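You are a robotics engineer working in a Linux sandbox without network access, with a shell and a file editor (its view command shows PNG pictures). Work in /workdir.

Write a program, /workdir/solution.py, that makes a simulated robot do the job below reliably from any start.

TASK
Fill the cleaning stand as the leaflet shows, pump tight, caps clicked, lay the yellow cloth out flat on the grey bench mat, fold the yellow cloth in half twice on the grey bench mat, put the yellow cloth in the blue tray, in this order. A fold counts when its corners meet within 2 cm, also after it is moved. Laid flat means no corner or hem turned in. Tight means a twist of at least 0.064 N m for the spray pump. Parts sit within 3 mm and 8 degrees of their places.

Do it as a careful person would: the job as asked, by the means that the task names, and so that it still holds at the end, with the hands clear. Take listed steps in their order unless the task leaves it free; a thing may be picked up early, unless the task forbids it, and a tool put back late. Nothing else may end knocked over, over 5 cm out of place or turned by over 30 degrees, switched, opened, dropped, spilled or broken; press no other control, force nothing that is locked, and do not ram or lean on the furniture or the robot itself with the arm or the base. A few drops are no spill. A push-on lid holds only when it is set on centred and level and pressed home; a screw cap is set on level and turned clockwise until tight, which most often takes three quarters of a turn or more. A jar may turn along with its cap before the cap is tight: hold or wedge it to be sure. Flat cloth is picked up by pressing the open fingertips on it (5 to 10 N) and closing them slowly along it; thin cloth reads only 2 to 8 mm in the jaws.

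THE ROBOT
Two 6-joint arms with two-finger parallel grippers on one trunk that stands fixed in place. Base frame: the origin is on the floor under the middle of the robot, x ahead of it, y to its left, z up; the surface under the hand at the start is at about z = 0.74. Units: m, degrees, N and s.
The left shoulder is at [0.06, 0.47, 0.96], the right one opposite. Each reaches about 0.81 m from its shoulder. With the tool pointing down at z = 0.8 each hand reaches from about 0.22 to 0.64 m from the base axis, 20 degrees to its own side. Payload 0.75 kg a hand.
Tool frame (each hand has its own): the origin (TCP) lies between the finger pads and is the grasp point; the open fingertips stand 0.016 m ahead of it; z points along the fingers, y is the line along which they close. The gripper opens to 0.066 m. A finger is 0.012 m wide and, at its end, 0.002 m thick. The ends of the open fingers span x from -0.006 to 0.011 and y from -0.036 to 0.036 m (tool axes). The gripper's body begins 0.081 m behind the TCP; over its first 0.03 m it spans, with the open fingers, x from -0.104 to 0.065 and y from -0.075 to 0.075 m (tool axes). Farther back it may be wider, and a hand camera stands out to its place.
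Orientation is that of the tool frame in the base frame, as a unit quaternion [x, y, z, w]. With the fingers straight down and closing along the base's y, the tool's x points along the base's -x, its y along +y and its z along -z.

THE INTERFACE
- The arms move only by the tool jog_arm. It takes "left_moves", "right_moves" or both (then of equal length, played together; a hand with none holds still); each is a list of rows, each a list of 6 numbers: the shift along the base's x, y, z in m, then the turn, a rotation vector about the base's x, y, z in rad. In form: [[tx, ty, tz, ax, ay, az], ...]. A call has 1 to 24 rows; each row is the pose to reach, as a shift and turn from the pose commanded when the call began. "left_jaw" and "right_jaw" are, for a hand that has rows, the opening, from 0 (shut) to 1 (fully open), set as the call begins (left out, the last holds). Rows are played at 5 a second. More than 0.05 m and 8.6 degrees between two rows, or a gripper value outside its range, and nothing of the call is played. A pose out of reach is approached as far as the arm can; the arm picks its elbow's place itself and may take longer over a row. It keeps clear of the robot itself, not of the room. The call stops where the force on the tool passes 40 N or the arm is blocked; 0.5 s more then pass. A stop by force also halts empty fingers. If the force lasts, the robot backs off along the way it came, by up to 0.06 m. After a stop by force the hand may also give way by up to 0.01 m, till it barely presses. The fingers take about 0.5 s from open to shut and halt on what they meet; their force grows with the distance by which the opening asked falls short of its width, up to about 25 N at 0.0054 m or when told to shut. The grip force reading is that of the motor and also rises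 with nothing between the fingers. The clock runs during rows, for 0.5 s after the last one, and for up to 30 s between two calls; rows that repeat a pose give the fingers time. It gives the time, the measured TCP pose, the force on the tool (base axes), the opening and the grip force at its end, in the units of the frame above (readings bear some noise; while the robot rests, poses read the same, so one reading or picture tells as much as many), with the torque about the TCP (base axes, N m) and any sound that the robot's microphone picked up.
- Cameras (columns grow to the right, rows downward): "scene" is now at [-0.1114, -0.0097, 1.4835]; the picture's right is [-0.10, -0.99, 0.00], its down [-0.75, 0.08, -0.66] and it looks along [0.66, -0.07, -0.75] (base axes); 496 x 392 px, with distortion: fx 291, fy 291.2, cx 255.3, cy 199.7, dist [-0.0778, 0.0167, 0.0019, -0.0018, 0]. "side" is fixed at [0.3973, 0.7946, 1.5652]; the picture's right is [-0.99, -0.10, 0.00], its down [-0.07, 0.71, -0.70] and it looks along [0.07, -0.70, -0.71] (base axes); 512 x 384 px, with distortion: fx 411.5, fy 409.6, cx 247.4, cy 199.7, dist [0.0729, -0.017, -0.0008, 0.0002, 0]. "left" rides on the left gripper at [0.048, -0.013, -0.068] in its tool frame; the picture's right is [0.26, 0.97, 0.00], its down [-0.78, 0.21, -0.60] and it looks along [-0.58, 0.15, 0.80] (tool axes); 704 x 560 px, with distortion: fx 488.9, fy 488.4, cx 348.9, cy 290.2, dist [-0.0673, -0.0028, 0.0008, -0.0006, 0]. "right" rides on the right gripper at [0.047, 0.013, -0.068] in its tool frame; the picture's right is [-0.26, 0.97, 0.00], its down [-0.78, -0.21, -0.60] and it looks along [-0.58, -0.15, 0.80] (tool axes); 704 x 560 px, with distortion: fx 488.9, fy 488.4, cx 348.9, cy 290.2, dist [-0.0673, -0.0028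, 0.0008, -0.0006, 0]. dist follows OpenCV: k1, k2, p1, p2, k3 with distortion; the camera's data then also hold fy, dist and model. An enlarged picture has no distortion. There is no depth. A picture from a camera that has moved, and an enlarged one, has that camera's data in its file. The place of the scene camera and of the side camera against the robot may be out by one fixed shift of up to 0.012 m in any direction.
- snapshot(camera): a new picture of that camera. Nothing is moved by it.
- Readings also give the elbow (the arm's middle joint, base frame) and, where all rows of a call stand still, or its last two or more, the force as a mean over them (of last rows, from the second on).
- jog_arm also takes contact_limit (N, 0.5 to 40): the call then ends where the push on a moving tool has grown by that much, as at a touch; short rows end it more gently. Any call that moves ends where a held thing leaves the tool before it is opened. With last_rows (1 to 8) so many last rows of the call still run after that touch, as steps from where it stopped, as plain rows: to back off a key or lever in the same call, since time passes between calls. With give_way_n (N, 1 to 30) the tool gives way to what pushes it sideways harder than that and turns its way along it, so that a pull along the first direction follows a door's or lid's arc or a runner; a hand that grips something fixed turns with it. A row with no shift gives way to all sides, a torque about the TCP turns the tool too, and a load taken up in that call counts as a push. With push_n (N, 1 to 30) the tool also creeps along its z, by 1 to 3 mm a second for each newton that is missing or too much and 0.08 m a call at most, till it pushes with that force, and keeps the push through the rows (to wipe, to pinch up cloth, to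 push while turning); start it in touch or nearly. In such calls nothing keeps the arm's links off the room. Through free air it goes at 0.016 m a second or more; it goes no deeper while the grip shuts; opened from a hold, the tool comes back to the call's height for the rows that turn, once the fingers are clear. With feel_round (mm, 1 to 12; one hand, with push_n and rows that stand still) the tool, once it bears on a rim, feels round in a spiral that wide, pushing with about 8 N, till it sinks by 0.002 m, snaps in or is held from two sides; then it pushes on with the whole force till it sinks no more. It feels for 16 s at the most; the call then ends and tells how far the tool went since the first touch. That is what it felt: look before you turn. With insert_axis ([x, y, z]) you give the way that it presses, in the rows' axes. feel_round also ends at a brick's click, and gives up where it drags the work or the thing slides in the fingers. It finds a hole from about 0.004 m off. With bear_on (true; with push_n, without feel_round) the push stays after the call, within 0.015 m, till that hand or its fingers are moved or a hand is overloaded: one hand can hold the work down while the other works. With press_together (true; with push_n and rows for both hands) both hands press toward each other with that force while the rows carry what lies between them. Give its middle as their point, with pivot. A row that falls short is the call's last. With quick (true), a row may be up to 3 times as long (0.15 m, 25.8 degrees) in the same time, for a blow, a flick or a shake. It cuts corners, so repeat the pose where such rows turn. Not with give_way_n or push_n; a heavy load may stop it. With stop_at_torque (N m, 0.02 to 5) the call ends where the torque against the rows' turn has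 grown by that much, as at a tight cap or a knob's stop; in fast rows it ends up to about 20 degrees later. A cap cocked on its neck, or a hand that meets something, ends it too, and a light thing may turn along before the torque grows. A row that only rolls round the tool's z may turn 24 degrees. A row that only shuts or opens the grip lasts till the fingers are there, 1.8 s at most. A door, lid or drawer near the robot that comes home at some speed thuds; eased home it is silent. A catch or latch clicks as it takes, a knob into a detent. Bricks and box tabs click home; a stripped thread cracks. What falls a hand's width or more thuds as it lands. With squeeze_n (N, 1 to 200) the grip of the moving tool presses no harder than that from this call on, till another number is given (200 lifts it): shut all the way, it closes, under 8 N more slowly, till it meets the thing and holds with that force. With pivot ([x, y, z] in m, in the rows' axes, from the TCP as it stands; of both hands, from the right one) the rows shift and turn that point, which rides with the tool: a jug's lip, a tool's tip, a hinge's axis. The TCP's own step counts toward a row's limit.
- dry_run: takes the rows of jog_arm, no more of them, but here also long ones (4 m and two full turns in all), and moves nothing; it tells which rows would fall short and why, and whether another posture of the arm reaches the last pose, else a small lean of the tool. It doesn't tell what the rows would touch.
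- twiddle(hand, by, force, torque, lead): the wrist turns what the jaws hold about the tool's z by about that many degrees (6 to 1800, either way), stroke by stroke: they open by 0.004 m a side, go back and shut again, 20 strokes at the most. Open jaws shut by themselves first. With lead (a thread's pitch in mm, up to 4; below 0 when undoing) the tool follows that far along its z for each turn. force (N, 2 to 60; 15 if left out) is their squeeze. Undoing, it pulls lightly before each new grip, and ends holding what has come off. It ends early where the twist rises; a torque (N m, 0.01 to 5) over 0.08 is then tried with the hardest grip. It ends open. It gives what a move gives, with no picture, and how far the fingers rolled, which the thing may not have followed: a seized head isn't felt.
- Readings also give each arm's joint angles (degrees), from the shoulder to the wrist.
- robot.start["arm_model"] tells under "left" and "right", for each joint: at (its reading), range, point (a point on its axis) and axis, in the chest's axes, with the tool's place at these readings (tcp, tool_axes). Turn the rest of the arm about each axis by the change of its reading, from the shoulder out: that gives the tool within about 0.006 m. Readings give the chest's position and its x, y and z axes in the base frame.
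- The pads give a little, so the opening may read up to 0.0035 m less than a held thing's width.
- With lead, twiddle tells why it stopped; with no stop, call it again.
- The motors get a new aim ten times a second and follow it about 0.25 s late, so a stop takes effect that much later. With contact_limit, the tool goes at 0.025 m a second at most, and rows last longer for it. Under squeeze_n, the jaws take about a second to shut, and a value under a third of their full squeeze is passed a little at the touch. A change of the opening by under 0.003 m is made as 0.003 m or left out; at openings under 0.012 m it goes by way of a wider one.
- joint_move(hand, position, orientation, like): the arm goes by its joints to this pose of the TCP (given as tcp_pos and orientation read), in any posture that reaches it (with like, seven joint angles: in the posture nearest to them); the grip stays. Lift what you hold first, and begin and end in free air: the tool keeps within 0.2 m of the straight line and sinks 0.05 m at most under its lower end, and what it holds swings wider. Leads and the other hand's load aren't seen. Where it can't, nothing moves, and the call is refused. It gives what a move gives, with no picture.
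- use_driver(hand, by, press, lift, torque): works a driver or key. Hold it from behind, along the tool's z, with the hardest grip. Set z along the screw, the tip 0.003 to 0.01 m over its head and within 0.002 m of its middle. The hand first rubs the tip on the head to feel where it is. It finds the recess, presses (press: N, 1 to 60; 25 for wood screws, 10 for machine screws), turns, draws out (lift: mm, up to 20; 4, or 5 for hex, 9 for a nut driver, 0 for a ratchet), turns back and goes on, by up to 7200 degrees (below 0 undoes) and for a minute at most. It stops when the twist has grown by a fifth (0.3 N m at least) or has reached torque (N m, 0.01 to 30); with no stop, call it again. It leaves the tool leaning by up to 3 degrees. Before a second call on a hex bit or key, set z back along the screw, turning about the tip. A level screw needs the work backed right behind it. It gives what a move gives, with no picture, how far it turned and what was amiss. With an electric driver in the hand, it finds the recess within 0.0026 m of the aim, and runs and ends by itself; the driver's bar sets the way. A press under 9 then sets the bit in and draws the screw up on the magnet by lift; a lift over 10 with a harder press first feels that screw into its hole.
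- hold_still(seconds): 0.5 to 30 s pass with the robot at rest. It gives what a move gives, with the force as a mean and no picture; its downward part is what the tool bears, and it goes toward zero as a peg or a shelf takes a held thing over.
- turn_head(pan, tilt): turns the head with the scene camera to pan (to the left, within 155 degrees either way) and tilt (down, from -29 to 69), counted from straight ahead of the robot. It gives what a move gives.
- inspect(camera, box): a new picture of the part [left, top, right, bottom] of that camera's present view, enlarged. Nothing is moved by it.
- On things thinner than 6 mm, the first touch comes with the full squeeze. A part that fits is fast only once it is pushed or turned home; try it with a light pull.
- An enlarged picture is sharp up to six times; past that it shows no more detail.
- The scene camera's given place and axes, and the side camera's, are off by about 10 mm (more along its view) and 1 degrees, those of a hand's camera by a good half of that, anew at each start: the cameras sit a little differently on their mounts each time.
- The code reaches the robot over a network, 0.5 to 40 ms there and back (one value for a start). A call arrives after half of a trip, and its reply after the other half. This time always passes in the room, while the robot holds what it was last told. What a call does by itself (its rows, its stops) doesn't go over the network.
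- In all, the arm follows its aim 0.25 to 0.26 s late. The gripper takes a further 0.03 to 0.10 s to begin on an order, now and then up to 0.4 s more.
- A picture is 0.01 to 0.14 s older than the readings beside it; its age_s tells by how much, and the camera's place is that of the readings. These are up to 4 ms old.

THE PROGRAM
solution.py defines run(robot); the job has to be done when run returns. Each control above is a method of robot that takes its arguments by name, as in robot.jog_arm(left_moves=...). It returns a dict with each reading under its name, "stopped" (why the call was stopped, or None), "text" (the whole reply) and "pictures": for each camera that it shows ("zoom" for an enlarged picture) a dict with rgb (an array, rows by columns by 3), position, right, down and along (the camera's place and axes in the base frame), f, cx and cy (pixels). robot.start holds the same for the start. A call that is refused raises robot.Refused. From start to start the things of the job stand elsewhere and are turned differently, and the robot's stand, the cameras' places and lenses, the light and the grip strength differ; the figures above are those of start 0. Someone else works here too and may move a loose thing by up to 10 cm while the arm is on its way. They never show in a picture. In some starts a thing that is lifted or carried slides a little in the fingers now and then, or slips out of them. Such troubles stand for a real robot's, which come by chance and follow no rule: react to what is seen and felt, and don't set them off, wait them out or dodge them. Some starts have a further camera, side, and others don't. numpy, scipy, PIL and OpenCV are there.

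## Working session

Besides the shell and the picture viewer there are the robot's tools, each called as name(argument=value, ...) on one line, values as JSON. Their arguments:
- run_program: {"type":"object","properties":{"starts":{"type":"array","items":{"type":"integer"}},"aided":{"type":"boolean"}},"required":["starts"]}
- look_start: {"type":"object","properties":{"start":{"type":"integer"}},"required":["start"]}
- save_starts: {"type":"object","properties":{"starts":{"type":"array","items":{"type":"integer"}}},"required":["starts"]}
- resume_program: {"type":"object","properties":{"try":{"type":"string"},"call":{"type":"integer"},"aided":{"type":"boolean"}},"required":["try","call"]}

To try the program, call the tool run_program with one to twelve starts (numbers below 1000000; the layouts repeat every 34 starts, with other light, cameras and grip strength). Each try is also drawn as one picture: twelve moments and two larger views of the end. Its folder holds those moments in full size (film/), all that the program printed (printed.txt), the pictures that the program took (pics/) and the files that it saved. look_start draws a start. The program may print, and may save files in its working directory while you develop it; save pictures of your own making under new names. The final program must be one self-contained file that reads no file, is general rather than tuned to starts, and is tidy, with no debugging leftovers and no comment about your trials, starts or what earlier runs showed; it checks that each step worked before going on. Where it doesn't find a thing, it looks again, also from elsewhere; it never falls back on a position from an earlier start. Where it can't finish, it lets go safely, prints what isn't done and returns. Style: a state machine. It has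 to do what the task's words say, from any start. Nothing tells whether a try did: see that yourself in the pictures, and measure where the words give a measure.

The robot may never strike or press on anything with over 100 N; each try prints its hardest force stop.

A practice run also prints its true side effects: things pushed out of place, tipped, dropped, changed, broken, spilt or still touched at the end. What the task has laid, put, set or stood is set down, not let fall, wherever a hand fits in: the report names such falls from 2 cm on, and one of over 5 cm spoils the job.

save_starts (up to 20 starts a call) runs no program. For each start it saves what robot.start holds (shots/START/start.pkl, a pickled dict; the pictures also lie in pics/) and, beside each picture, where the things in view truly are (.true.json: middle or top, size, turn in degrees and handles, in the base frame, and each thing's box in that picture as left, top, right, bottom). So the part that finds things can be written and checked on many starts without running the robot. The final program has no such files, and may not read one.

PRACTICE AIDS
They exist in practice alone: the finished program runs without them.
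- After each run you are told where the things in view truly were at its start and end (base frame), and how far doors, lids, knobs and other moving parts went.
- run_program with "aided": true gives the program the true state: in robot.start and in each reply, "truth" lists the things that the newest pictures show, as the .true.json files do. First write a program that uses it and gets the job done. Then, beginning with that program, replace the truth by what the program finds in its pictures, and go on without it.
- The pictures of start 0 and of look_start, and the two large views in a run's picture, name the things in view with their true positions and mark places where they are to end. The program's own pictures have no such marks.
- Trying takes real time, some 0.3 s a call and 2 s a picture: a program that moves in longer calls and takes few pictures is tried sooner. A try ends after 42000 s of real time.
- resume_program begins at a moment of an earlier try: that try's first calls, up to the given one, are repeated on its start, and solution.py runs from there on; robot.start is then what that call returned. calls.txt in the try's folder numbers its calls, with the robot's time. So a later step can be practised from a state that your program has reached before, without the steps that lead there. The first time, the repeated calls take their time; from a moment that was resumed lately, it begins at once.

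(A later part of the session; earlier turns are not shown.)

```bash
cd /workdir/dev; cat e13.py; for s in 50 66 87 91 112 39; do echo == $s; grep -n -E "FOLD|Trouble|variant|TRIAL|flaps|SHAPE" ../runs/021_start$s/notes.txt | tail -16 | cut -c1-200; done
```

```text
exec(open('/workdir/dev/e9.py').read())
VARS={'A':(.035,.024,.005,.013,0),'B':(.048,.024,.005,.013,0),'C':(.048,.024,.005,.018,1),'D':(.060,.024,.005,.013,0),'E':(.048,.024,.008,.007,0),'F':(.048,.024,-.005,.007,0)}
RUNS=(0.028,0.012,0.0,-0.012)
class XFolder(Folder):
    trials,mode,final=0,0,False
    def plan_second_fold(s,quad):
        s.final=s.trials>=5 or TAP.t>800
        for var in ('BE' if JOB.cloth_done!=2 else 'BC'[S%2]+'BE' if s.final else 'ABCDEF'[(S+s.trials)%6]+'BE'):
            s.var=var; v=VARS[var]; FOLD_PINCH[2],PINCH_STEP[2],s.mode=v[:3],v[3],v[4]; LEVEL_RUN[2]=0.004 if s.final else RUNS[(S//2+s.trials)%4]
            with suppress(Trouble): return super().plan_second_fold(quad)
        raise Trouble('no variant')
    def close_slowly(s,pinches):
        probe('pressed')
        if list(pinches.values())[0].layers!=2 or not s.mode: super().close_slowly(pinches)
        else:
            A=s.cell.arms
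            for share in (0.65,0.3,0): s.cell.play({h:[A[h].aim+A[h].pushing(-UP*2.5*(share>0))]*(1 if share else 2) for h in pinches},{h:p.opening*share for h,p in pinches.items()})
        probe('closed')
    def fold(s,quad,pinches,waypoints,ends):
        if pinches['left'].layers==2: note('  VARIANT',s.var,LEVEL_RUN[2],s.final); pickle.dump(dict(tag='variant',n=TAP.n,var=s.var,run=LEVEL_RUN[2],final=s.final),open('events.pkl','ab'))
        if pinches['left'].layers==1 or s.final: return super().fold(quad,pinches,waypoints,ends)
        s.trials+=1; width=s.take_corners(quad,pinches); s.sweep(waypoints,0.015)
        ends=s.land(pinches,ends,width); probe('folded',(pinches,ends))
        s.draw_over(pinches,ends,0.05,0.125)
        inward=pinches['left'].inward; mid=(pinches['left'].spot+pinches['right'].spot)/2; bite=FOLD_PINCH[2][0]; h=CLOTH_SIDE-bite
        start=quad[:2].mean(0); start=at_height(start+inward*(s.near_edge()+0.015-start[0]),TABLE); off=start+inward*((mid-start)@inward)
        side=patch(start+np.cross(UP,inward)*0.08+UP*0.01,inward*0.001,-np.cross(UP,inward)*0.16)
        a=next((a for a in np.arange(0.28,0.36,0.005) if s.bench.room(side+inward*a,['cloth','tray']).min()<0.012),0.36)
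        line=[(0.15,h+0.05),(a,h+0.03)]+laying_line(a,min(bite,a-0.27),h)[:-1]+[(min(bite,a-0.27),0.022)]
        W=[s.posed(pinches,{k:p.spot-off+start+inward*x+UP*z for k,p in pinches.items()},upright=False) for x,z in line]
        s.sweep(W[:2],0.025); s.cell.grip(dict.fromkeys(HANDS,0),2); s.sweep(W[2:],0.018); s.let_go(-inward)
def exp(robot):
    global JOB
    JOB=Job(robot); JOB.folder=XFolder(JOB.bench); MOST_TRIES.update(fold=14)
    may=JOB.may_try; JOB.may_try=lambda a,n=None: may(a,n) and (TAP.t<760 or a in('fold','stow') and TAP.t<960)
    JOB.run()
== 50
76:[162 220s] Trouble in fetch: the fingers did not get round the spray pump.
146:[240 316s]   SHAPE [147.62 163.59 271.71 190.04] [277.65 253.45] fill 1.012 area 0.385 [np.float64(0.0), np.float64(0.1), np.float64(0.2), np.float64(0.0), np.float64(0.8), np.float64(1.0)]
177:[272 369s]   SHAPE [291.21 287.24 296.33 296.62] [410.26 417.95] fill 1.016 area 0.968 [np.float64(1.0), np.float64(1.0), np.float64(1.0), np.float64(0.7)]
179:[272 369s]   FOLD 1 [[ 0.32 -0.13  0.74]
188:[283 388s]   flaps {'left': (np.float64(36.461278904969355), np.float64(16.923431544901185), 4.8), 'right': (np.float64(36.40250168317032), np.float64(-16.688040251180688), 3.6)}
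206:[309 419s]   SHAPE [143.77 292.22 142.27 299.7 ] [323.49 333.79] fill 1.026 area 0.482 [np.float64(0.8), np.float64(0.6), np.float64(1.0), np.float64(0.8)]
217:[321 439s]   flaps {'left': (np.float64(48.12976260826684), np.float64(24.819899008827935), 2.7), 'right': (np.float64(47.17117575758107), np.float64(-31.32842532091597), 4.8)}
231:[337 450s] Trouble in fold: the left hand cannot hold the cloth where it has to.
238:[352 472s]   SHAPE [132.59 183.31 142.   194.77] [223.19 243.45] fill 1.022 area 0.293 [np.float64(0.0), np.float64(0.1), np.float64(0.1), np.float64(1.0), np.float64(0.8)]
252:[372 508s]   SHAPE [ 22.58 367.26  74.64 338.97] [361.61 348.9 ] fill 2.208 area 0.401 [np.float64(0.9), np.float64(0.3), np.float64(0.0), np.float64(0.7), np.float64(0.1)]
276:[402 560s]   SHAPE [238.63 252.61 287.63 283.88] [391.37 356.63] fill 1.051 area 0.815 [np.float64(0.5), np.float64(0.8), np.float64(0.0), np.float64(0.6), np.float64(0.7)]
298:[428 606s]   SHAPE [237.96 262.16 293.18 288.75] [397.73 363.91] fill 1.047 area 0.841 [np.float64(0.9), np.float64(1.0), np.float64(0.0), np.float64(0.2), np.float64(0.7)]
320:[454 654s]   SHAPE [234.29 276.47 234.35 291.93] [380.69 355.4 ] fill 1.084 area 0.800 [np.float64(0.8), np.float64(1.0), np.float64(0.6), np.float64(0.0)]
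333:[472 686s]   SHAPE [244.82 296.82 246.49 274.13] [394.51 357.47] fill 1.121 area 0.868 [np.float64(0.9), np.float64(0.8), np.float64(0.4), np.float64(0.1)]
358:[501 736s]   SHAPE [239.48 287.61 294.28 291.88] [415.07 369.41] fill 1.118 area 0.949 [np.float64(0.8), np.float64(0.7), np.float64(0.0), np.float64(0.8)]
390:[533 786s]   SHAPE [304.26 228.78 277.18 288.62] [410.04 364.57] fill 1.119 area 0.923 [np.float64(0.8), np.float64(0.9), np.float64(0.0), np.float64(0.1)]
== 66
59:[88 114s] Trouble in tighten: the stroke was cut short.
149:[151 186s] Trouble in tighten: the stroke was cut short.
534:[409 459s] Trouble in mount: the left hand finds no clear route.
654:[494 565s]   SHAPE [143.   161.06 220.74 202.15] [269.71 232.56] fill 1.017 area 0.354 [np.float64(0.0), np.float64(0.3), np.float64(0.0), np.float64(0.8), np.float64(1.0)]
718:[528 617s]   SHAPE [293.46 287.81 294.78 290.35] [409.76 415.01] fill 1.021 area 0.964 [np.float64(0.9), np.float64(1.0), np.float64(1.0), np.float64(0.7)]
720:[528 617s]   FOLD 1 [[ 0.32 -0.13  0.74]
738:[539 637s]   flaps {'left': (np.float64(33.93279920226419), np.float64(16.27997918862182), 3.9), 'right': (np.float64(34.90202018575588), np.float64(-16.256750479356946), 4.0)}
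767:[565 665s]   SHAPE [140.5  298.88 137.63 292.15] [322.31 330.79] fill 1.059 area 0.483 [np.float64(0.0), np.float64(0.3), np.float64(1.0), np.float64(0.5)]
786:[576 684s]   flaps {'left': (np.float64(33.346161570086956), np.float64(22.73001660014318), 4.8), 'right': (np.float64(33.25292662959183), np.float64(-29.790281286656356), 3.6)}
811:[596 702s] Trouble in fold: the left hand cannot hold the cloth where it has to.
831:[611 723s]   SHAPE [142.49 183.21 138.47 182.17] [232.42 228.45] fill 1.036 area 0.295 [np.float64(0.4), np.float64(0.8), np.float64(0.7), np.float64(0.4)]
866:[636 761s]   SHAPE [141.49 277.88 112.37 265.58] [309.78 288.72] fill 1.081 area 0.411 [np.float64(1.0), np.float64(0.6), np.float64(1.0), np.float64(0.0)]
== 87
226:[244 309s] Trouble in tighten: the stroke was cut short.
248:[261 330s] Trouble in tighten: the stroke was cut short.
273:[280 353s] Trouble in tighten: the stroke was cut short.
298:[299 377s] Trouble in tighten: the stroke was cut short.
326:[320 400s] Trouble in tighten: the stroke was cut short.
354:[341 424s] Trouble in tighten: the stroke was cut short.
382:[362 447s] Trouble in tighten: the stroke was cut short.
542:[466 569s]   SHAPE [151.07 234.32  18.76 242.69] [253.69 234.47] fill 1.097 area 0.235 [np.float64(0.0), np.float64(0.5), np.float64(0.0), np.float64(0.8), np.float64(1.0), np.float64(0.0), np.flo
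596:[496 625s]   SHAPE [274.08 222.9  292.24 248.56] [371.79 364.35] fill 1.060 area 0.784 [np.float64(1.0), np.float64(0.7), np.float64(1.0), np.float64(0.0), np.float64(0.7)]
648:[525 677s]   SHAPE [291.38 288.74 294.87 294.6 ] [414.83 412.16] fill 1.008 area 0.957 [np.float64(1.0), np.float64(1.0), np.float64(1.0), np.float64(0.9)]
705:[557 725s]   SHAPE [285.11 291.13 294.62 285.95] [408.92 408.99] fill 1.011 area 0.940 [np.float64(1.0), np.float64(1.0), np.float64(1.0), np.float64(0.9)]
707:[557 725s]   FOLD 1 [[ 0.27 -0.13  0.74]
725:[568 744s]   flaps {'left': (np.float64(34.427115479329224), np.float64(17.03527341071676), 7.8), 'right': (np.float64(34.993849139333626), np.float64(-15.917400133206721), 3.8)}
754:[594 772s]   SHAPE [133.84 301.29 134.24 294.72] [323.45 330.01] fill 1.076 area 0.477 [np.float64(0.1), np.float64(0.7), np.float64(0.8), np.float64(0.6), np.float64(1.0)]
775:[606 789s]   flaps {'left': (np.float64(60.50075804640942), np.float64(25.398306957511792), 7.4), 'right': (np.float64(59.11677543976165), np.float64(-23.344435943654673), 7.0)}
800:[626 808s] Trouble in fold: the left hand cannot hold the cloth where it has to.
== 91
224:[241 290s] Trouble in tighten: the stroke was cut short.
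437:[378 434s]   SHAPE [181.66  93.78 208.02 138.1 ] [238.65 209.91] fill 0.932 area 0.227 [np.float64(1.0), np.float64(0.0), np.float64(0.3), np.float64(0.1), np.float64(1.0)]
457:[391 454s] Trouble in spread: the move was stopped: stopped in row 4 (right hand): the held thing left the tool; the commanded pose is now the measured one.
477:[406 475s]   SHAPE [193.05 102.16 239.18 136.3 ] [270.68 213.41] fill 0.893 area 0.236 [np.float64(1.0), np.float64(0.1), np.float64(0.3), np.float64(0.0), np.float64(1.0), np.float64(0.0), np.flo
525:[430 510s] Trouble in spread: the move was stopped: stopped in row 12 (left hand): the held thing left the tool; the commanded pose is now the measured one.
545:[445 532s]   SHAPE [227.86  95.64 206.77 139.92] [211.43 274.47] fill 1.424 area 0.378 [np.float64(0.0), np.float64(1.0), np.float64(0.0), np.float64(0.0), np.float64(0.0), np.float64(0.9), np.flo
594:[474 576s]   SHAPE [278.54 216.14 263.28 265.91] [361.24 362.1 ] fill 0.996 area 0.719 [np.float64(1.0), np.float64(0.9), np.float64(0.9), np.float64(0.5)]
647:[505 618s]   SHAPE [286.77 277.38 294.49 293.01] [406.79 407.4 ] fill 1.033 area 0.951 [np.float64(1.0), np.float64(0.3), np.float64(0.9), np.float64(0.8)]
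700:[535 666s]   SHAPE [285.3  296.14 292.62 295.88] [409.44 417.82] fill 1.017 area 0.967 [np.float64(1.0), np.float64(1.0), np.float64(0.8), np.float64(0.8)]
702:[535 666s]   FOLD 1 [[ 0.28 -0.1   0.74]
720:[546 680s]   flaps {'left': (np.float64(36.215542705349), np.float64(15.532257939866478), 3.8), 'right': (np.float64(36.268581580304456), np.float64(-16.868023661781013), 3.8)}
749:[572 708s]   SHAPE [144.52 296.3  137.17 296.85] [326.46 330.11] fill 1.055 area 0.489 [np.float64(0.2), np.float64(0.7), np.float64(1.0), np.float64(0.0)]
768:[583 728s]   flaps {'left': (np.float64(46.473073976457925), np.float64(23.676637077313405), 7.9), 'right': (np.float64(47.340157615760894), np.float64(-31.741155402270273), 8.4)}
808:[614 766s]   SHAPE [140.27 292.02 140.32 287.67] [315.82 328.07] fill 1.031 area 0.465 [np.float64(0.2), np.float64(0.3), np.float64(1.0), np.float64(0.3)]
827:[625 785s]   flaps {'left': (np.float64(47.70084822131386), np.float64(25.49588357728751), 7.2), 'right': (np.float64(45.45286069009248), np.float64(-30.635435858304323), 7.9)}
846:[641 797s] Trouble in fold: the left hand cannot hold the cloth where it has to.
== 112
411:[332 401s]   SHAPE [184.76  89.77 231.22 139.07] [253.17 211.6 ] fill 0.914 area 0.225 [np.float64(0.0), np.float64(0.3), np.float64(0.0), np.float64(0.6), np.float64(1.0), np.float64(0.0), np.flo
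439:[350 425s]   SHAPE [293.81 154.96 137.03 198.74] [274.69 258.52] fill 1.205 area 0.455 [np.float64(1.0), np.float64(0.5), np.float64(0.0), np.float64(0.0), np.float64(0.0)]
458:[362 440s] Trouble in spread: the cloth has slipped out of the fingers.
478:[377 460s]   SHAPE [304.14 155.51 142.96 200.4 ] [275.23 270.15] fill 1.181 area 0.461 [np.float64(0.8), np.float64(0.3), np.float64(0.0), np.float64(0.0), np.float64(0.0)]
540:[410 506s]   SHAPE [296.26 205.85 284.81 286.76] [392.87 364.1 ] fill 1.004 area 0.788 [np.float64(0.8), np.float64(0.9), np.float64(0.7), np.float64(0.2)]
595:[441 550s]   SHAPE [295.6  286.02 293.85 290.3 ] [409.4  414.95] fill 1.021 area 0.964 [np.float64(0.8), np.float64(0.6), np.float64(1.0), np.float64(0.8)]
597:[441 550s]   FOLD 1 [[ 0.27 -0.17  0.74]
615:[452 566s]   flaps {'left': (np.float64(35.09081205493526), np.float64(16.882261840591724), 4.0), 'right': (np.float64(36.21623787070146), np.float64(-17.115119528500625), 3.2)}
644:[478 594s]   SHAPE [138.31 296.2  140.83 288.94] [321.46 326.79] fill 1.050 area 0.476 [np.float64(0.1), np.float64(0.3), np.float64(1.0), np.float64(0.8)]
665:[491 611s]   flaps {'left': (np.float64(47.32017159949637), np.float64(24.99871468387014), 8.4), 'right': (np.float64(48.354878379397164), np.float64(-24.45052893336391), 8.6)}
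690:[511 627s] Trouble in fold: the left hand cannot hold the cloth where it has to.
710:[526 649s]   SHAPE [145.92 200.86 139.56 184.85] [227.56 251.44] fill 0.979 area 0.297 [np.float64(1.0), np.float64(0.7), np.float64(1.0), np.float64(0.0), np.float64(1.0)]
743:[547 683s]   SHAPE [230.8  102.34 244.6   37.98] [240.49 250.17] fill 1.591 area 0.288 [np.float64(0.8), np.float64(0.8), np.float64(0.0), np.float64(0.0)]
763:[561 704s] Trouble in spread: the move was stopped: stopped in row 18 (right hand): the held thing left the tool; the commanded pose is now the measured one.
783:[576 727s]   SHAPE [132.9   99.74 159.14 163.34] [185.56 201.6 ] fill 1.090 area 0.226 [np.float64(0.0), np.float64(0.9), np.float64(0.0), np.float64(0.8), np.float64(0.8), np.float64(0.0)]
831:[605 776s]   SHAPE [282.56 173.27 289.99 192.98] [344.42 334.84] fill 1.266 area 0.736 [np.float64(0.0), np.float64(0.0), np.float64(0.0), np.float64(0.5), np.float64(0.9)]
== 39
315:[260 308s] Trouble in tighten: the stroke was cut short.
522:[394 455s]   SHAPE [153.77 139.76 192.99 147.37] [219.46 228.93] fill 1.094 area 0.299 [np.float64(0.0), np.float64(0.2), np.float64(0.0), np.float64(0.1), np.float64(1.0), np.float64(0.0), np.flo
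586:[430 510s]   SHAPE [306.8   63.52 338.17  77.64] [325.46 333.88] fill 1.794 area 0.442 [np.float64(0.0), np.float64(0.2), np.float64(0.3), np.float64(0.4)]
619:[451 539s]   SHAPE [ 89.8  236.53 184.97 226.24] [279.35 249.63] fill 0.961 area 0.330 [np.float64(0.0), np.float64(0.6), np.float64(1.0), np.float64(0.0), np.float64(0.6)]
673:[482 589s]   SHAPE [280.46 285.45 300.15 282.65] [405.65 406.42] fill 1.000 area 0.916 [np.float64(1.0), np.float64(0.9), np.float64(1.0), np.float64(1.0)]
678:[487 597s] Trouble in spread: the cloth is not where it was.
688:[495 612s]   SHAPE [280.12 286.62 299.09 282.62] [405.54 406.33] fill 1.000 area 0.916 [np.float64(0.9), np.float64(0.9), np.float64(1.0), np.float64(1.0)]
745:[528 662s]   SHAPE [287.32 293.66 296.16 282.36] [414.51 405.23] fill 1.014 area 0.946 [np.float64(0.9), np.float64(0.8), np.float64(1.0), np.float64(1.0)]
747:[528 662s]   FOLD 1 [[ 0.27 -0.14  0.74]
767:[541 683s]   flaps {'left': (np.float64(35.05469307464832), np.float64(9.258929296692816), 3.4), 'right': (np.float64(35.011303265833), np.float64(-22.350833168457672), 3.9)}
796:[567 712s]   SHAPE [143.4  295.59 135.21 302.93] [325.72 334.31] fill 1.067 area 0.494 [np.float64(0.1), np.float64(0.4), np.float64(1.0), np.float64(0.3)]
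815:[578 728s]   flaps {'left': (np.float64(60.731735298967195), np.float64(25.442178942672683), 8.3), 'right': (np.float64(61.93819546299703), np.float64(-27.188351940694933), 8.3)}
833:[594 740s] Trouble in fold: the move was stopped: a pose was out of reach.
836:[595 740s] Trouble in recover: the move was stopped: a pose was out of reach.
848:[605 757s]   SHAPE [142.51 152.09 140.03 147.25] [201.87 209.64] fill 1.098 area 0.258 [np.float64(0.4), np.float64(1.0), np.float64(0.7), np.float64(0.8), np.float64(1.0), np.float64(0.9)]
883:[630 788s]   SHAPE [136.27 265.62 132.48 219.77] [304.13 245.2 ] fill 0.980 area 0.338 [np.float64(0.9), np.float64(0.9), np.float64(0.0), np.float64(0.1)]
```

```bash
cd /workdir/dev; sed -n 206,238p ../runs/021_start50/notes.txt | cut -c1-230; echo; sed -n 665,692p ../runs/021_start112/notes.txt | cut -c1-230; echo; sed -n 815,838p ../runs/021_start39/notes.txt | cut -c1-230
```

```text
[309 419s]   SHAPE [143.77 292.22 142.27 299.7 ] [323.49 333.79] fill 1.026 area 0.482 [np.float64(0.8), np.float64(0.6), np.float64(1.0), np.float64(0.8)]
[309 419s] STATE fold dust blower
[309 419s]   VARIANT C 0.012 False
[312 423s]   corner 2 [-2.87 -2.44  0.  ]
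[312 423s]   corner 2 [-2.9  -0.03  0.  ]
[314 426s]   swept [('left', array([ 2.1 ,  0.11, -0.67]), 0.0528), ('right', array([ 0.54,  0.05, -0.74]), 0.0531)]
[315 427s]   swept [('left', array([ 1.75, -0.43,  4.1 ]), 0.0528), ('right', array([-0.03,  0.36,  1.57]), 0.0534)]
[316 428s]   press [('left', array([ 1.91, -0.89,  4.81]), array([-3.7,  7.3, 11.2])), ('right', array([1.07, 1.01, 2.48]), array([-10.8, -13.4,  17.3]))]
[317 429s]   press [('left', array([ 1.99, -0.86,  4.73]), array([-5.6, 10. , 12.4]))]
[320 437s]   pinched [('left', array([ 0.96,  1.16, -1.83]), 0.0036), ('right', array([ 1.69,  1.52, -1.86]), 0.0066)]
[321 439s]   swept [('left', array([1.32, 0.78, 0.05]), 0.0027), ('right', array([0.09, 1.06, 0.56]), 0.0048)]
[321 439s]   flaps {'left': (np.float64(48.12976260826684), np.float64(24.819899008827935), 2.7), 'right': (np.float64(47.17117575758107), np.float64(-31.32842532091597), 4.8)}
[322 440s]   swept [('left', array([ 0.25, -0.68,  0.96]), 0.0027), ('right', array([-0.33,  1.68,  1.06]), 0.0048)]
[325 440s]   ends 5 [[ 30.76 -19.8 ]
 [ 27.43 -16.69]]
[326 442s]   swept [('left', array([-0.23,  0.79, -1.62]), 0.0027), ('right', array([-0.14, -0.8 , -1.53]), 0.0048)]
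[329 442s]   ends 6 [[ 0.32  5.62]
 [-0.63 -2.95]]
[330 446s]   swept [('left', array([ 0.15,  1.49, -2.77]), 0.0027), ('right', array([ 0.49,  0.62, -0.79]), 0.0048)]
[332 446s]   ends 3 [[ 4.23 -0.38]
 [-1.15  0.1 ]]
[333 447s]   swept [('left', array([-0.33,  2.07, -4.6 ]), 0.0027), ('right', array([-0.97,  0.82, -1.39]), 0.0048)]
[335 447s]   ends 1 [[ 2.91 -0.37]
 [ 4.08 -0.52]]
[337 450s]   swept [('left', array([ 0.77,  0.44, -0.25]), 0.0027), ('right', array([ 0.22, -0.27,  0.34]), 0.0048)]
[337 450s] Trouble in fold: the left hand cannot hold the cloth where it has to.
[337 450s] STATE recover dust blower
[338 452s]   swept [('left', array([ 0.82, -0.16,  0.73]), 0.0027), ('right', array([1.95, 1.14, 0.98]), 0.0045)]
[340 454s]   swept [('left', array([ 0.05,  0.24, -0.99]), 0.0267), ('right', array([-0.05,  0.41, -0.45]), 0.0285)]
[342 457s]   swept [('left', array([ 0.48,  0.01, -0.17]), 0.0486), ('right', array([-0.29,  0.76,  0.64]), 0.0507)]
[350 472s] STATE judge_cloth dust blower
[352 472s]   TRUE judge open 0.36 top 0.777 [ 444 -158  772  559 -180  744  542 -179  749  475 -148  755] d01 12 23 30 02 13 [120  18  74  37 103  91]
[352 472s]   SHAPE [132.59 183.31 142.   194.77] [223.19 243.45] fill 1.022 area 0.293 [np.float64(0.0), np.float64(0.1), np.float64(0.1), np.float64(1.0), np.float64(0.8)]

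[491 611s]   flaps {'left': (np.float64(47.32017159949637), np.float64(24.99871468387014), 8.4), 'right': (np.float64(48.354878379397164), np.float64(-24.45052893336391), 8.6)}
[492 613s]   < jog_arm  | stops so far: 2, the hardest at 40 N
[492 613s]   swept [('left', array([-2.22, -1.85,  2.38]), 0.0084), ('right', array([-1.15,  0.47,  0.02]), 0.0086)]
[495 613s]   ends 2 [[ 0.55 -2.97]
 [ 0.55 -2.99]]
[496 614s]   < jog_arm  | stops so far: 2, the hardest at 40 N
[496 614s]   swept [('left', array([ 0.24,  0.42, -1.3 ]), 0.0084), ('right', array([ 0.96,  0.9 , -0.04]), 0.0086)]
[499 614s]   ends 3 [[-0.7   0.29]
 [-0.71  0.29]]
[500 617s]   < jog_arm  | stops so far: 2, the hardest at 40 N
[500 617s]   swept [('left', array([-1.02, -1.16, -1.51]), 0.0084), ('right', array([-1.27,  0.87, -0.23]), 0.0086)]
[502 617s]   ends 3 [[ 0.36 -0.02]
 [-0.89  0.02]]
[503 618s]   < jog_arm  | stops so far: 2, the hardest at 40 N
[503 618s]   swept [('left', array([-0.65, -0.19, -1.63]), 0.0084), ('right', array([-0.52,  0.86, -0.9 ]), 0.0086)]
[505 618s]   ends 3 [[18.75  2.92]
 [20.67  2.88]]
[506 621s]   < jog_arm  | stops so far: 2, the hardest at 40 N
[506 621s]   swept [('left', array([-0.49, -0.57, -1.53]), 0.0084), ('right', array([-0.84,  0.11, -0.72]), 0.0086)]
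[508 621s]   ends 3 [[16.59  3.92]
 [20.31  3.86]]
[509 624s]   < jog_arm  | stops so far: 2, the hardest at 40 N
[509 624s]   swept [('left', array([-3.28, -0.04,  0.61]), 0.0084), ('right', array([-0.71,  0.57, -1.37]), 0.0086)]
[511 627s]   < jog_arm  | stops so far: 2, the hardest at 40 N
[511 627s]   swept [('left', array([-0.74, -0.11,  0.7 ]), 0.0084), ('right', array([-0.17,  0.58, -0.59]), 0.0086)]
[511 627s] Trouble in fold: the left hand cannot hold the cloth where it has to.
[511 627s] STATE recover dust blower
[512 629s]   < jog_arm  | stops so far: 2, the hardest at 40 N

[578 728s]   flaps {'left': (np.float64(60.731735298967195), np.float64(25.442178942672683), 8.3), 'right': (np.float64(61.93819546299703), np.float64(-27.188351940694933), 8.3)}
[579 729s]   < jog_arm  | stops so far: 3, the hardest at 40 N
[579 729s]   swept [('left', array([-2.18, -1.91,  1.14]), 0.0083), ('right', array([0.63, 3.79, 2.39]), 0.0083)]
[582 729s]   ends 3 [[13.08 -3.68]
 [13.89 -3.85]]
[583 731s]   < jog_arm  | stops so far: 3, the hardest at 40 N
[583 731s]   swept [('left', array([-0.62,  0.4 ,  1.44]), 0.0083), ('right', array([1.27, 0.03, 2.14]), 0.0083)]
[586 731s]   ends 7 [[-16.3    9.21]
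 [-25.07  11.01]]
[587 735s]   < jog_arm  | stops so far: 3, the hardest at 40 N
[587 735s]   swept [('left', array([-1.28,  0.47, -1.12]), 0.0083), ('right', array([ 0.04,  0.08, -0.89]), 0.0083)]
[589 735s]   ends 2 [[10.19 -2.75]
 [-3.58  0.96]]
[590 737s]   < jog_arm  | stops so far: 3, the hardest at 40 N
[590 737s]   swept [('left', array([-0.39,  0.21, -1.8 ]), 0.0083), ('right', array([-0.14,  1.79, -0.64]), 0.0081)]
[592 737s]   ends 3 [[-1.49 -6.81]
 [-5.97 -5.04]]
[594 740s]   < jog_arm  | stops so far: 3, the hardest at 40 N
[594 740s] Trouble in fold: the move was stopped: a pose was out of reach.
[594 740s] STATE recover dust blower
[595 740s]   < jog_arm  | stops so far: 3, the hardest at 40 N
[595 740s] Trouble in recover: the move was stopped: a pose was out of reach.
[595 740s] STATE recover dust blower
[596 742s]   < jog_arm  | stops so far: 3, the hardest at 40 N
```

```bash
cd /workdir/dev; cat e9.py e_common.py e_probe.py | cut -c1-260; cat t_ev.py | cut -c1-260
```

```text
exec(open('/workdir/dev/e_common.py').read())
exec(open('/workdir/dev/e_probe.py').read())
def exp(robot):
    global JOB
    JOB=Job(robot)
    may=JOB.may_try; JOB.may_try=lambda a,n=None: may(a,n) and (TAP.t<650 or a in('fold','stow') and TAP.t<800)
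    JOB.run()
import os
S=int(os.getcwd().split('start')[-1])
def rep(c,h,tag='',goal=None):
    a=c.arms[h]; m=(goal or a.pose).offset_to(a.pose)
    note(tag,'p',a.pose.p*1e3,'err',m[:3]*1e3,m[3:]/DEG,'lag',(a.aim-a.q)/DEG,'F',TAP.last.get(h+'_contact_force'),'T',TAP.last.get(h+'_wrist_torque'),'w',a.width)
def begin(robot):
    c=Cell(robot); b=Bench(c)
    for h in HANDS: c.anchor(h,PARKED[h])
    b.survey(); v=c.calibration.values
    note('cal',v[:6]/DEG,v[6:9]/MM,v[12:18]/DEG,v[18:21]/MM,v[24:27]/MM,v[27:]/DEG)
    pickle.dump(v,open('cal.pkl','wb')); save(b)
    for n,t in b.things.items():
        if n in robot.truth and n in PARTS: note('found',n,(t.point(t.shape.height/2)-robot.truth[n]['centre'])*1e3)
    note('missing',set(PARTS)-set(b.things))
    return c,b
def save(b):
    os.makedirs('state',exist_ok=True)
    pickle.dump(dict(things={n:(t.pose.p,t.pose.R) for n,t in b.things.items()},mounted=b.mounted,mat=b.mat,heap=b.heap,cal=b.cell.calibration.values),open('state/%04d.pkl'%TAP.n,'wb'))
def shape_of(n): return PARTS[n].shape if n in PARTS else FIXTURES[n][0] if n in FIXTURES else POST if n=='post' else LEAFLET
def restore(b,f):
    d=pickle.load(open(f,'rb')); b.things={n:Thing(shape_of(n),Pose(*v)) for n,v in d['things'].items()}; b.mounted=d['mounted']; b.mat=d['mat']; b.heap=d['heap']
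    if b.cell: b.cell.calibration.values[:]=d['cal']
def tru(n):
    t=TAP.truth.get(n); return t and (t['centre'],t['tilt'],t['yaw'],t['foot_top_z'])
def cloth_truth(tag):
    t=TAP.truth.get('yellow cloth')
    if not t: return
    C=np.array(t['own_corners']); D=length(C[:,None]-C[None])
    note('  TRUE',tag,'open',t['lies_open'],'top',t['top_z'],(C*1e3).ravel().round().astype(int),'d01 12 23 30 02 13',(D[[0,1,2,3,0,1],[1,2,3,0,2,3]]*1e3).round().astype(int))
def probe(tag,name=None):
    c,b=JOB.cell,JOB.bench
    if tag=='survey':
        v=c.calibration.values; pickle.dump(v,open('cal.pkl','wb')); save(b)
        note('  found',[(n[-6:],((t.point(t.shape.height/2)-TAP.truth[n]['centre'])*1e3).round(1).tolist()) for n,t in b.things.items() if n in TAP.truth and n in PARTS],'missing',set(PARTS)-set(b.things))
    elif tag=='twist':
        T=TAP.last['left_wrist_torque']; a=c.arms['left']; lag=(a.aim-a.q)[5]/DEG
        c.view('scene',b.things['spray bottle'].point(0.06),0.07); p,bo=TAP.truth.get('spray pump'),TAP.truth.get('spray bottle')
        if p and bo: note('  TRUE twist Tz',T[2],'lag %.2f'%lag,'pump',p['yaw'],'bottle',bo['yaw'],'rel',(p['yaw']-bo['yaw']+180)%360-180,'z',p['centre'][2],bo['centre'][2],'tilt',p['tilt'],bo['tilt'])
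    elif tag=='mounted':
        save(b)
        if TAP.truth: note('  TRUE',name,tru(name),tru(MOUNTS[name][0]))
    else:
        F=JOB.folder; ev=dict(tag=tag,n=TAP.n,folds=JOB.folds_made,tips={h:(F.tip(h).p,F.tip(h).R) for h in HANDS},w={h:a.width for h,a in c.arms.items()})
        if tag=='folded': ev.update(ends=name[1],flap={h:(p.flap,p.beside) for h,p in name[0].items()})
        elif name is not None: ev['data']=np.array(name)
        if tag=='judge': save(b)
        elif tag=='released':
            for h in HANDS:
                if length(c.arms[h].pose.p-PARKED[h].p)>0.05: c.view(h)
        elif tag in ('folded','stack up','stack down','hang') and TAP.truth:
            tips=[a.pose.p for h,a in c.arms.items() if h in F.holding]
            pts=np.array(tips+[np.array(p) for p in TAP.truth['yellow cloth']['own_corners']]+[at_height(p,TABLE) for p in tips])
            c.view('scene',pts,0.05)
        t=TAP.truth.get('yellow cloth') if TAP.truth else None
        if t: ev['C']=np.array(t['own_corners'])
        if tag in ('judge','laid','hang','stack up','stack down'): cloth_truth(tag)
        pickle.dump(ev,open('events.pkl','ab'))
"""fold geometry from events.pkl: t_ev.py RUN.."""
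import sys,glob,pickle
from dv import *
np.set_printoptions(precision=0,suppress=True,linewidth=240)
def events(d):
    try: f=open(d+'/events.pkl','rb')
    except OSError: return []
    E=[]
    while True:
        try: E.append(pickle.load(f))
        except EOFError: return E
def folds(run):
    for d in sorted(glob.glob(f'/workdir/runs/{run}_start*')):
        cur=None
        for e in events(d):
            if e['tag']=='corners': cur=dict(dir=d.split('/')[-1],corners=e,ends=[],layers=e['folds'])
            elif cur is not None:
                if e['tag']=='ends': cur['ends'].append(e)
                else: cur[e['tag']]=e
                if e['tag']=='judge':
                    if 'folded' in cur: yield cur
                    cur=None
def spread(C): return length((C[:,None]-C[None])[...,:2]).max()*1e3
if __name__=='__main__':
  FF=[r for run in sys.argv[1:] for r in folds(run)]
  for r in FF:
    if r['layers']!=1: continue
    c0,cf,cj=r['corners']['C'],r['folded']['C'],r['judge']['C']; seen=r['corners']['data']
    H=[int(length((c0-c)[:,:2]).argmin()) for c in seen]; rest=[i for i in range(4) if i not in H]; Ly=[rest[int(length(c0[rest]-c0[i]).argmin())] for i in H]
    bias=seen-c0[H]; bias[:,2]=0; ends=r['folded']['ends']; al=unit(ends[1]-ends[0]); way=np.cross(al,UP); F=np.array([al,way])*1e3
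    f=lambda v:(v@F.T).ravel(); T=np.array([r['folded']['tips'][h][0] for h in HANDS]); fl=np.array([r['folded']['flap'][h] for h in HANDS])*1e3
    rel=(cj[H]-T+bias)@F.T; rel[:,0]+=fl[:,1]; rel[:,1]-=fl[:,0]
    st=''.join('HS'[int(r['taken']['C'][i][2]-r['taken']['tips'][h][0][2]>0.012)] for h,i in zip(HANDS,H))
    print(r['dir'][9:],r['judge']['n'],st,'F1 top-ly',f(cj[H]-cj[Ly]),'d',length((cj[H]-cj[Ly])[:,:2])*1e3,'sighterr',f(ends-r['ends'][-1]['C'][Ly]-bias),'lymv',f(r['ends'][-1]['C'][Ly]-r['ends'][0]['C'][Ly]),f(cf[Ly]-r['ends'][-1]['C'][Ly]),f(cj[Ly]-cf[Ly]),'
  for r in FF:
    if r['layers']!=2: continue
    c0,cf,cj=r['corners']['C'],r['folded']['C'],r['judge']['C']; seen=r['corners']['data'][1]
    o=np.argsort(length((c0-seen)[:,:2])); O,I=sorted(o[:2],key=lambda i:c0[i,2]); B,T=sorted(o[2:],key=lambda i:c0[i,2])
    ends=r['folded']['ends']; al=unit(ends[1]-ends[0]); way=np.cross(UP,al); F=np.array([way,al])*1e3; f=lambda v:F@v
    bias=f(seen)-np.array([min(f(c0[O])[0],f(c0[I])[0]),max(f(c0[O])[1],f(c0[I])[1])]); cl=r['ends'][-1]['C']
    serr=f(ends[1])-bias-np.maximum(f(cl[B]),f(cl[T])); tip=r['folded']['tips']['right'][0]; fl=np.array(r['folded']['flap']['right'])*1e3
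    print(r['dir'][9:],r['judge']['n'],'F2 I-O0',f(c0[I]-c0[O]),'T-B0',f(c0[T]-c0[B]),'w',np.array(list(r['taken']['w'].values()))*1e3,'bias',bias,'sighterr',serr,'Bmv',f(cl[B]-r['ends'][0]['C'][B]),f(cf[B]-cl[B]),f(cj[B]-cf[B]),'after-B: T',f(cj[T]-cj[B]),'I'
```

```bash
cd /workdir/dev; python3 t_ev.py 017 020 021 2>&1 | cut -c1-330; tail -3 t_ev.py | cut -c200-700
```

```text
Traceback (most recent call last):
  File "/workdir/dev/t_ev.py", line 3, in <module>
    from dv import *
  File "/workdir/dev/dv.py", line 5, in <module>
    sol=build.load(); globals().update({k:v for k,v in sol.__dict__.items() if not k.startswith('__')})
  File "/workdir/dev/build.py", line 7, in load
    exec(compile(source(),'/workdir/out/sol_src.py','exec'),m.__dict__); return m
    ~~~~^^^^^^^^^^^^^^^^^^^^^^^^^^^^^^^^^^^^^^^^^^^^^^^^^^^^^^^^^^^^^^^
  File "/workdir/out/sol_src.py", line 13, in <module>
    from scipy import ndimage
  File "/workdir/dev/nt.py", line 3, in <module>
    r,s=sys.argv[1].split('_'); a,b=int(sys.argv[2]),int(sys.argv[3]); pat=sys.argv[4] if len(sys.argv)>4 else ''
    ^^^
ValueError: not enough values to unpack (expected 2, got 1)


f(cf[B]-cl[B]),f(cj[B]-cf[B]),'after-B: T',f(cj[T]-cj[B]),'I',f(cj[I]-cj[B]),'O',f(cj[O]-cj[B]),'I,O-tip-flap',f(cj[I]-tip)+bias-[fl[0],-fl[1]],f(cj[O]-tip)+bias-[fl[0],-fl[1]],'max %.0f'%spread(cj))
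```

```bash
cd /workdir/dev; python3 t_hist.py 017 2>&1 | cut -c1-300; python3 t_hist.py 020 2>&1 | cut -c1-300
```

```text
102 |250 J0.35/.35 P|281 J0.97/.94 P|311 J1.0/.95 F1|347 J0.52/.48 F2|381 J0.27/.21 stow|406 J0.27/.22 The job is done. 525s TRAY 
141  !spray pump is not in i !rip on the spray pump  !rip on the spray pump  !rip on the spray pump  !rip on the spray pump  !rip on the spray pump  !rip on the spray pump |199 J0.31/.29 P|233 J0.37/.35 P|269 J0.4/.40 P|301 J0.87/.83 P|331 J0.92/.89 P|360 J0.88/.86 P|391 J0.98/.95 P|423 J0.9/.87 Not
192  !spray pump is not wher|313 J0.24/.23 P|349 J0.33/.31 P|380 J0.79/.75 P|410 J0.85/.81 P|441 J1.0/.97 F1|477 J0.52/.48 F2|514 J0.27/.23 stow|540 J0.26/.22 The job is done. 711s TRAY 
62  !dust blower needs anot !dust blower does not s !dust blower needs anot !dust blower is not whe !dust blower does not s|398 J0.26/.25 P|430 J0.93/.89 P|462 J0.97/.94 P|494 J0.99/.95 Not done: lay the cloth out fl 663s TRAY 
76  !dust blower is not in  !rip on the dust blower !rip on the dust blower !rip on the dust blower !rip on the dust blower !rip on the dust blower !rip on the dust blower|281 J0.35/.33 P|319 J0.42/.40 P|347 J0.95/.90 P|377 J0.98/.93 P|406 J0.97/.92 D|424 J0.48/.45 P|453 J0.52/.48 P|484 J0.52/.48 No
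78 |311 J0.24/.22 D|329 J0.5/.49 P|361 J0.77/.74 P|391 J1.0/.96 F1|430 J0.51/.48 F2|464 J0.28/.23 stow|490 J0.28/.22 The job is done. 618s TRAY 
80  !held thing left the to !held thing left the to !fingers did not close  !fingers did not close  !fingers did not close  !fingers did not close  !fingers did not close  !fingers did not close |218 J0.36/.35 P|249 J0.96/.92 P|279 J0.99/.93 F1|315 J0.44/.43 S|336 J0.37/.34 P|370 J0.36/.34 P|401 J0.
83  !pump has slipped in th !green cap is not where|274 J0.24/.22 P|305 J1.0/.95 F1|342 J0.52/.47 F2 !se was out of reach.|358 J0.52/.45 F2|395 J0.27/.22 stow|420 J0.27/.22 The job is done. 526s TRAY 
93  !pump has slipped in th !pump has slipped in th|471 J0.25/.23 P|505 J0.42/.39 D|523 J0.36/.35 D|541 J0.32/.33 Not done: lay the cloth out fl 683s TRAY 
101  !stand is not in sight. !stand is not in sight. !stand is not in sight. Not done: mount the spray bott 73s TRAY 
110  !dust brush does not go !swab tube does not go  !swab tube does not go  !swab tube is not in it Not done: click the green cap, 545s TRAY 
139  !blue cap does not go i !blue cap does not go i !dust brush does not go !dust brush did not sta !rip on the dust brush  !rip on the dust brush  Not done: mount the dust brush 560s TRAY 
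148  !fingers did not close  !green cap does not go  Not done: lay the cloth out fl 438s TRAY 
161  !spray pump does not go !spray pump does not go !pump has slipped in th !pump has slipped in th Not done: mount the blue cap,  531s TRAY 
175  !pump has slipped in th !dust brush does not go !dust brush does not go !dust brush did not sta !swab tube is not in it Not done: click the green cap, 545s TRAY 
50  !spray bottle does not  !pump has slipped in th !pump has slipped in th !pump has slipped in th !pump has slipped in th !pump has slipped in th Not done: tighten the spray pu 531s TRAY 
66  !spray bottle does not  !pump has slipped in th !pump has slipped in th !dust brush does not go !dust brush did not sta !rip on the dust brush  !rip on the dust brush  !dust brush is not wher !dust brush is not wher Not done: mount the dust brush 531s TRAY 
96  !dust brush does not go !swab tube does not go  !swab tube does not go  !swab tube does not go  Not done: mount the swab tube, 561s TRAY 
```

```bash
cd /workdir/dev; mv nt.py tn.py; rm -rf __pycache__/nt.*; python3 t_ev.py 017 021 2>&1 | cut -c1-330
```

```text
102 347 HS F1 top-ly [12.  7.  7. -8.] d [13. 11.] sighterr [ 2.  4.  1. -0.] lymv [ 0. -2.  1.  3.] [0. 0. 0. 0.] [-0.  1.  0.  0.] c-tip [ 1. -2. -0. -6.] flap [34. 35.] z [ 9. 11.]
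192 477 HH F1 top-ly [13.  4.  3. -7.] d [14.  8.] sighterr [ 3. -0.  1. -5.] lymv [0. 0. 0. 0.] [0. 0. 0. 0.] [-0. -1.  0.  0.] c-tip [ 2. -2. -4. -0.] flap [36. 36.] z [14.  8.]
78 430 HS F1 top-ly [12. 10.  7. -1.] d [16.  7.] sighterr [-1. -0.  2.  0.] lymv [-0. -1.  0.  0.] [ 0.  0. -1.  1.] [0. 0. 0. 0.] c-tip [ 6.  6. -3.  2.] flap [35. 36.] z [15. 12.]
80 315 HH F1 top-ly [22. 14. 29. -1.] d [27. 29.] sighterr [ 2. 19. 23. 29.] lymv [ 1. -1.  3.  3.] [ 0.  0. -2. 10.] [ 0.  0. -0. -1.] c-tip [  5. -10.  -1. -17.] flap [35. 36.] z [28. 40.]
83 342 HH F1 top-ly [ 7.  3.  3. -3.] d [8. 4.] sighterr [-0.  3.  0. -0.] lymv [0. 0. 0. 0.] [0. 0. 0. 0.] [0. 0. 0. 0.] c-tip [-0. -5. -4. -2.] flap [35. 35.] z [9. 9.]
112 478 HS F1 top-ly [ 7. -1.  3. -3.] d [7. 4.] sighterr [ 0.  3.  3. -1.] lymv [-0. -3. -1.  2.] [0. 0. 0. 0.] [0. 0. 0. 0.] c-tip [ 1. -7. -5. -0.] flap [35. 36.] z [15. 12.]
39 567 SH F1 top-ly [11.  0.  3. -6.] d [11.  6.] sighterr [2. 6. 3. 0.] lymv [ 1. -8.  0.  9.] [0. 0. 0. 0.] [0. 0. 0. 0.] c-tip [ 2. -7. -5. -7.] flap [35. 35.] z [15.  8.]
50 309 HH F1 top-ly [ 22.   0. -24.  -0.] d [22. 24.] sighterr [  2.   0. -24.   2.] lymv [-0.  5.  0.  0.] [0. 0. 0. 0.] [ 0. -1.  0. -1.] c-tip [12.  3. -9. -5.] flap [36. 36.] z [9. 9.]
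66 565 HH F1 top-ly [10.  1.  4. -5.] d [10.  6.] sighterr [ 0. -0.  4.  3.] lymv [-0.  1.  0.  0.] [0. 0. 0. 0.] [0. 0. 0. 0.] c-tip [ 2.  2. -5. -7.] flap [34. 35.] z [10.  9.]
87 594 SS F1 top-ly [11.  9.  4. -6.] d [14.  7.] sighterr [-2. -2. -3. -3.] lymv [-0. -2.  0.  3.] [0. 0. 0. 0.] [-0. -1.  0.  0.] c-tip [ 4. 10. -0. -2.] flap [34. 35.] z [15. 13.]
91 572 HH F1 top-ly [ 7. -4.  1. -5.] d [8. 5.] sighterr [-2.  6.  5. -0.] lymv [ 1. -0. -1.  4.] [0. 0. 0. 0.] [-1.  0.  0.  0.] c-tip [-0. -9. -9. -3.] flap [36. 36.] z [12. 10.]
102 381 F2 I-O0 [12.  6.] T-B0 [ 7. -8.] w [7. 4.] bias [ 5. -2.] sighterr [ 4. -7.] Bmv [-1.  0.] [18. -0.] [0. 0.] after-B: T [10. -7.] I [-6. -4.] O [-16. -13.] I,O-tip-flap [-2.  4.] [-13.  -5.] max 27
192 514 F2 I-O0 [13.  2.] T-B0 [ 2. -7.] w [7. 5.] bias [ 4. -1.] sighterr [  3. -18.] Bmv [-2.  1.] [ 9. -4.] [0. 0.] after-B: T [ 5. -7.] I [  6. -11.] O [ -3. -17.] I,O-tip-flap [2. 3.] [-7. -3.] max 17
78 464 F2 I-O0 [12. 10.] T-B0 [ 7. -2.] w [8. 3.] bias [-1.  2.] sighterr [  1. -15.] Bmv [0. 0.] [-1.  1.] [-1.  0.] after-B: T [ 9. -1.] I [ 17. -15.] O [ 10. -21.] I,O-tip-flap [2. 0.] [-5. -5.] max 23
83 395 F2 I-O0 [8. 2.] T-B0 [ 3. -3.] w [11.  4.] bias [-2.  0.] sighterr [  2. -13.] Bmv [0. 0.] [4. 1.] [0. 0.] after-B: T [ 4. -2.] I [  7. -15.] O [-19. -23.] I,O-tip-flap [ 1. -2.] [-25. -10.] max 31
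112 526 F2 I-O0 [ 7. -1.] T-B0 [ 3. -3.] w [8. 9.] bias [-2.  3.] sighterr [2. 2.] Bmv [41. -3.] [19. -4.] [-4.  1.] after-B: T [ 4. -4.] I [-177.    6.] O [-187.    6.] I,O-tip-flap [-169.    2.] [-179.    2.] max 191
39 605 F2 I-O0 [11. -2.] T-B0 [ 2. -6.] w [8. 8.] bias [-3.  4.] sighterr [  2. -14.] Bmv [-33.  10.] [0. 0.] [-10.   3.] after-B: T [-0. -5.] I [-101.   26.] O [-96.  21.] I,O-tip-flap [-116.   43.] [-111.   38.] max 105
50 352 F2 I-O0 [22. -3.] T-B0 [-24.   3.] w [3. 5.] bias [3. 1.] sighterr [-3.  1.] Bmv [ 6. -1.] [0. 0.] [ -2. -10.] after-B: T [-17.   1.] I [-87. -22.] O [-117.   -8.] I,O-tip-flap [-83. -34.] [-113.  -21.] max 117
66 611 F2 I-O0 [10. -0.] T-B0 [ 3. -5.] w [5. 4.] bias [-2.  2.] sighterr [  5. -21.] Bmv [6. 9.] [-1.  4.] [-1.  0.] after-B: T [ 4. -5.] I [-81. -25.] O [-109.  -26.] I,O-tip-flap [-94.   3.] [-121.    1.] max 115
91 614 F2 I-O0 [ 7. -4.] T-B0 [ 1. -5.] w [8. 8.] bias [6. 2.] sighterr [18. -6.] Bmv [15.  4.] [11.  1.] [ 83. -15.] after-B: T [1. 6.] I [-295.   12.] O [-295.   18.] I,O-tip-flap [-222.    1.] [-223.    7.] max 297
```

```bash
cd /workdir; cat > solution.py <<'E'
import time,os
def run(robot):
    t=time.time()
    for k in range(4): robot.hold_still(seconds=3)
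    print(os.getcwd(),'wall',time.strftime('%H:%M:%S',time.gmtime(t)),time.strftime('%H:%M:%S'),robot.start.get('t'))
E
cat dev/mk.py | head -70; ls runs | tail -15
```

```text
"""mk.py exp.py -> solution.py = parts + experiment (which defines exp(robot))"""
import sys,build
src=build.source().replace('def run(robot)','def run_job(robot)')
src+='\n\nimport sys,traceback,pickle,time\nsys.path.insert(0,"/workdir/dev")\nfrom harness import Tap\ncv2.setNumThreads(1)\n'+open(sys.argv[1]).read()+'''
def run(robot):
    global note,TAP
    TAP=Tap(robot); note=TAP.note
    try: exp(TAP)
    except Exception: note(traceback.format_exc())
    TAP.end()
'''
open('/workdir/solution.py','w').write(src); compile(src,'solution.py','exec')
020_start148
020_start161
020_start175
020_start50
020_start66
020_start96
021_start112
021_start39
021_start42
021_start50
021_start62
021_start66
021_start87
021_start91
021_start97
```

resume_program(try="021_start112", call=6, aided=true)

```text
start 112: the program ran to its end; ended at 20 s after 4 calls; force stops 0; side effects: none; picture: runs/022_start112/film.png
truly, at the start (base frame, m): spray bottle middle [0.407, -0.151, 0.781], turned 90.0 degrees; swab tube middle [0.346, -0.009, 0.778], turned 175.0 degrees; dust blower middle [0.291, -0.055, 0.799], turned -78.0 degrees; dust brush middle [0.319, 0.206, 0.799], turned -103.0 degrees; spray pump middle [0.513, 0.239, 0.753], turned -179.0 degrees; blue cap middle [0.531, -0.099, 0.751], turned 111.0 degrees; green cap middle [0.401, 0.222, 0.748], turned 126.0 degrees; yellow cloth middle [0.481, -0.236, 0.761], its own corners [[0.46, -0.155, 0.743], [0.509, -0.239, 0.743], [0.593, -0.323, 0.751], [0.371, -0.202, 0.746]], 24% lying open; grey bench mat top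 [0.595, -0.17, 0.74], turned -90.0 degrees; care tray top [0.445, -0.482, 0.744], turned -90.0 degrees; drilled block middle [0.312, 0.176, 0.772], turned -103.0 degrees; blue tray middle [0.445, -0.482, 0.751], turned -90.0 degrees; leaflet middle [0.705, -0.081, 0.873], turned -90.0 degrees
truly, at the end (base frame, m): spray bottle middle [0.407, -0.151, 0.781], turned 90.0 degrees; swab tube middle [0.346, -0.009, 0.778], turned 175.0 degrees; dust blower middle [0.291, -0.055, 0.799], turned -78.0 degrees; dust brush middle [0.319, 0.206, 0.799], turned -103.0 degrees; spray pump middle [0.513, 0.239, 0.753], turned -179.0 degrees; blue cap middle [0.531, -0.099, 0.751], turned 111.0 degrees; green cap middle [0.401, 0.222, 0.748], turned 126.0 degrees; yellow cloth middle [0.481, -0.236, 0.761], its own corners [[0.46, -0.155, 0.743], [0.509, -0.239, 0.743], [0.593, -0.323, 0.751], [0.371, -0.202, 0.746]], 24% lying open; grey bench mat top [0.595, -0.17, 0.74], turned -90.0 degrees; care tray top [0.445, -0.482, 0.744], turned -90.0 degrees; press bar middle [0.313, 0.695, 0.756], turned -90.0 degrees; phone frame middle [0.345, 0.445, 0.756], turned -90.0 degrees; thumb nut middle [0.385, 0.607, 0.751], turned -90.0 degrees; press parts board middle [0.353, 0.695, 0.746], turned -90.0 degrees; blue tray middle [0.445, -0.482, 0.751], turned -90.0 degrees; glass back middle [0.45, 0.445, 0.753], turned -90.0 degrees
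/workdir/runs/022_start112 wall 17:28:52 17:29:23 5.7
```

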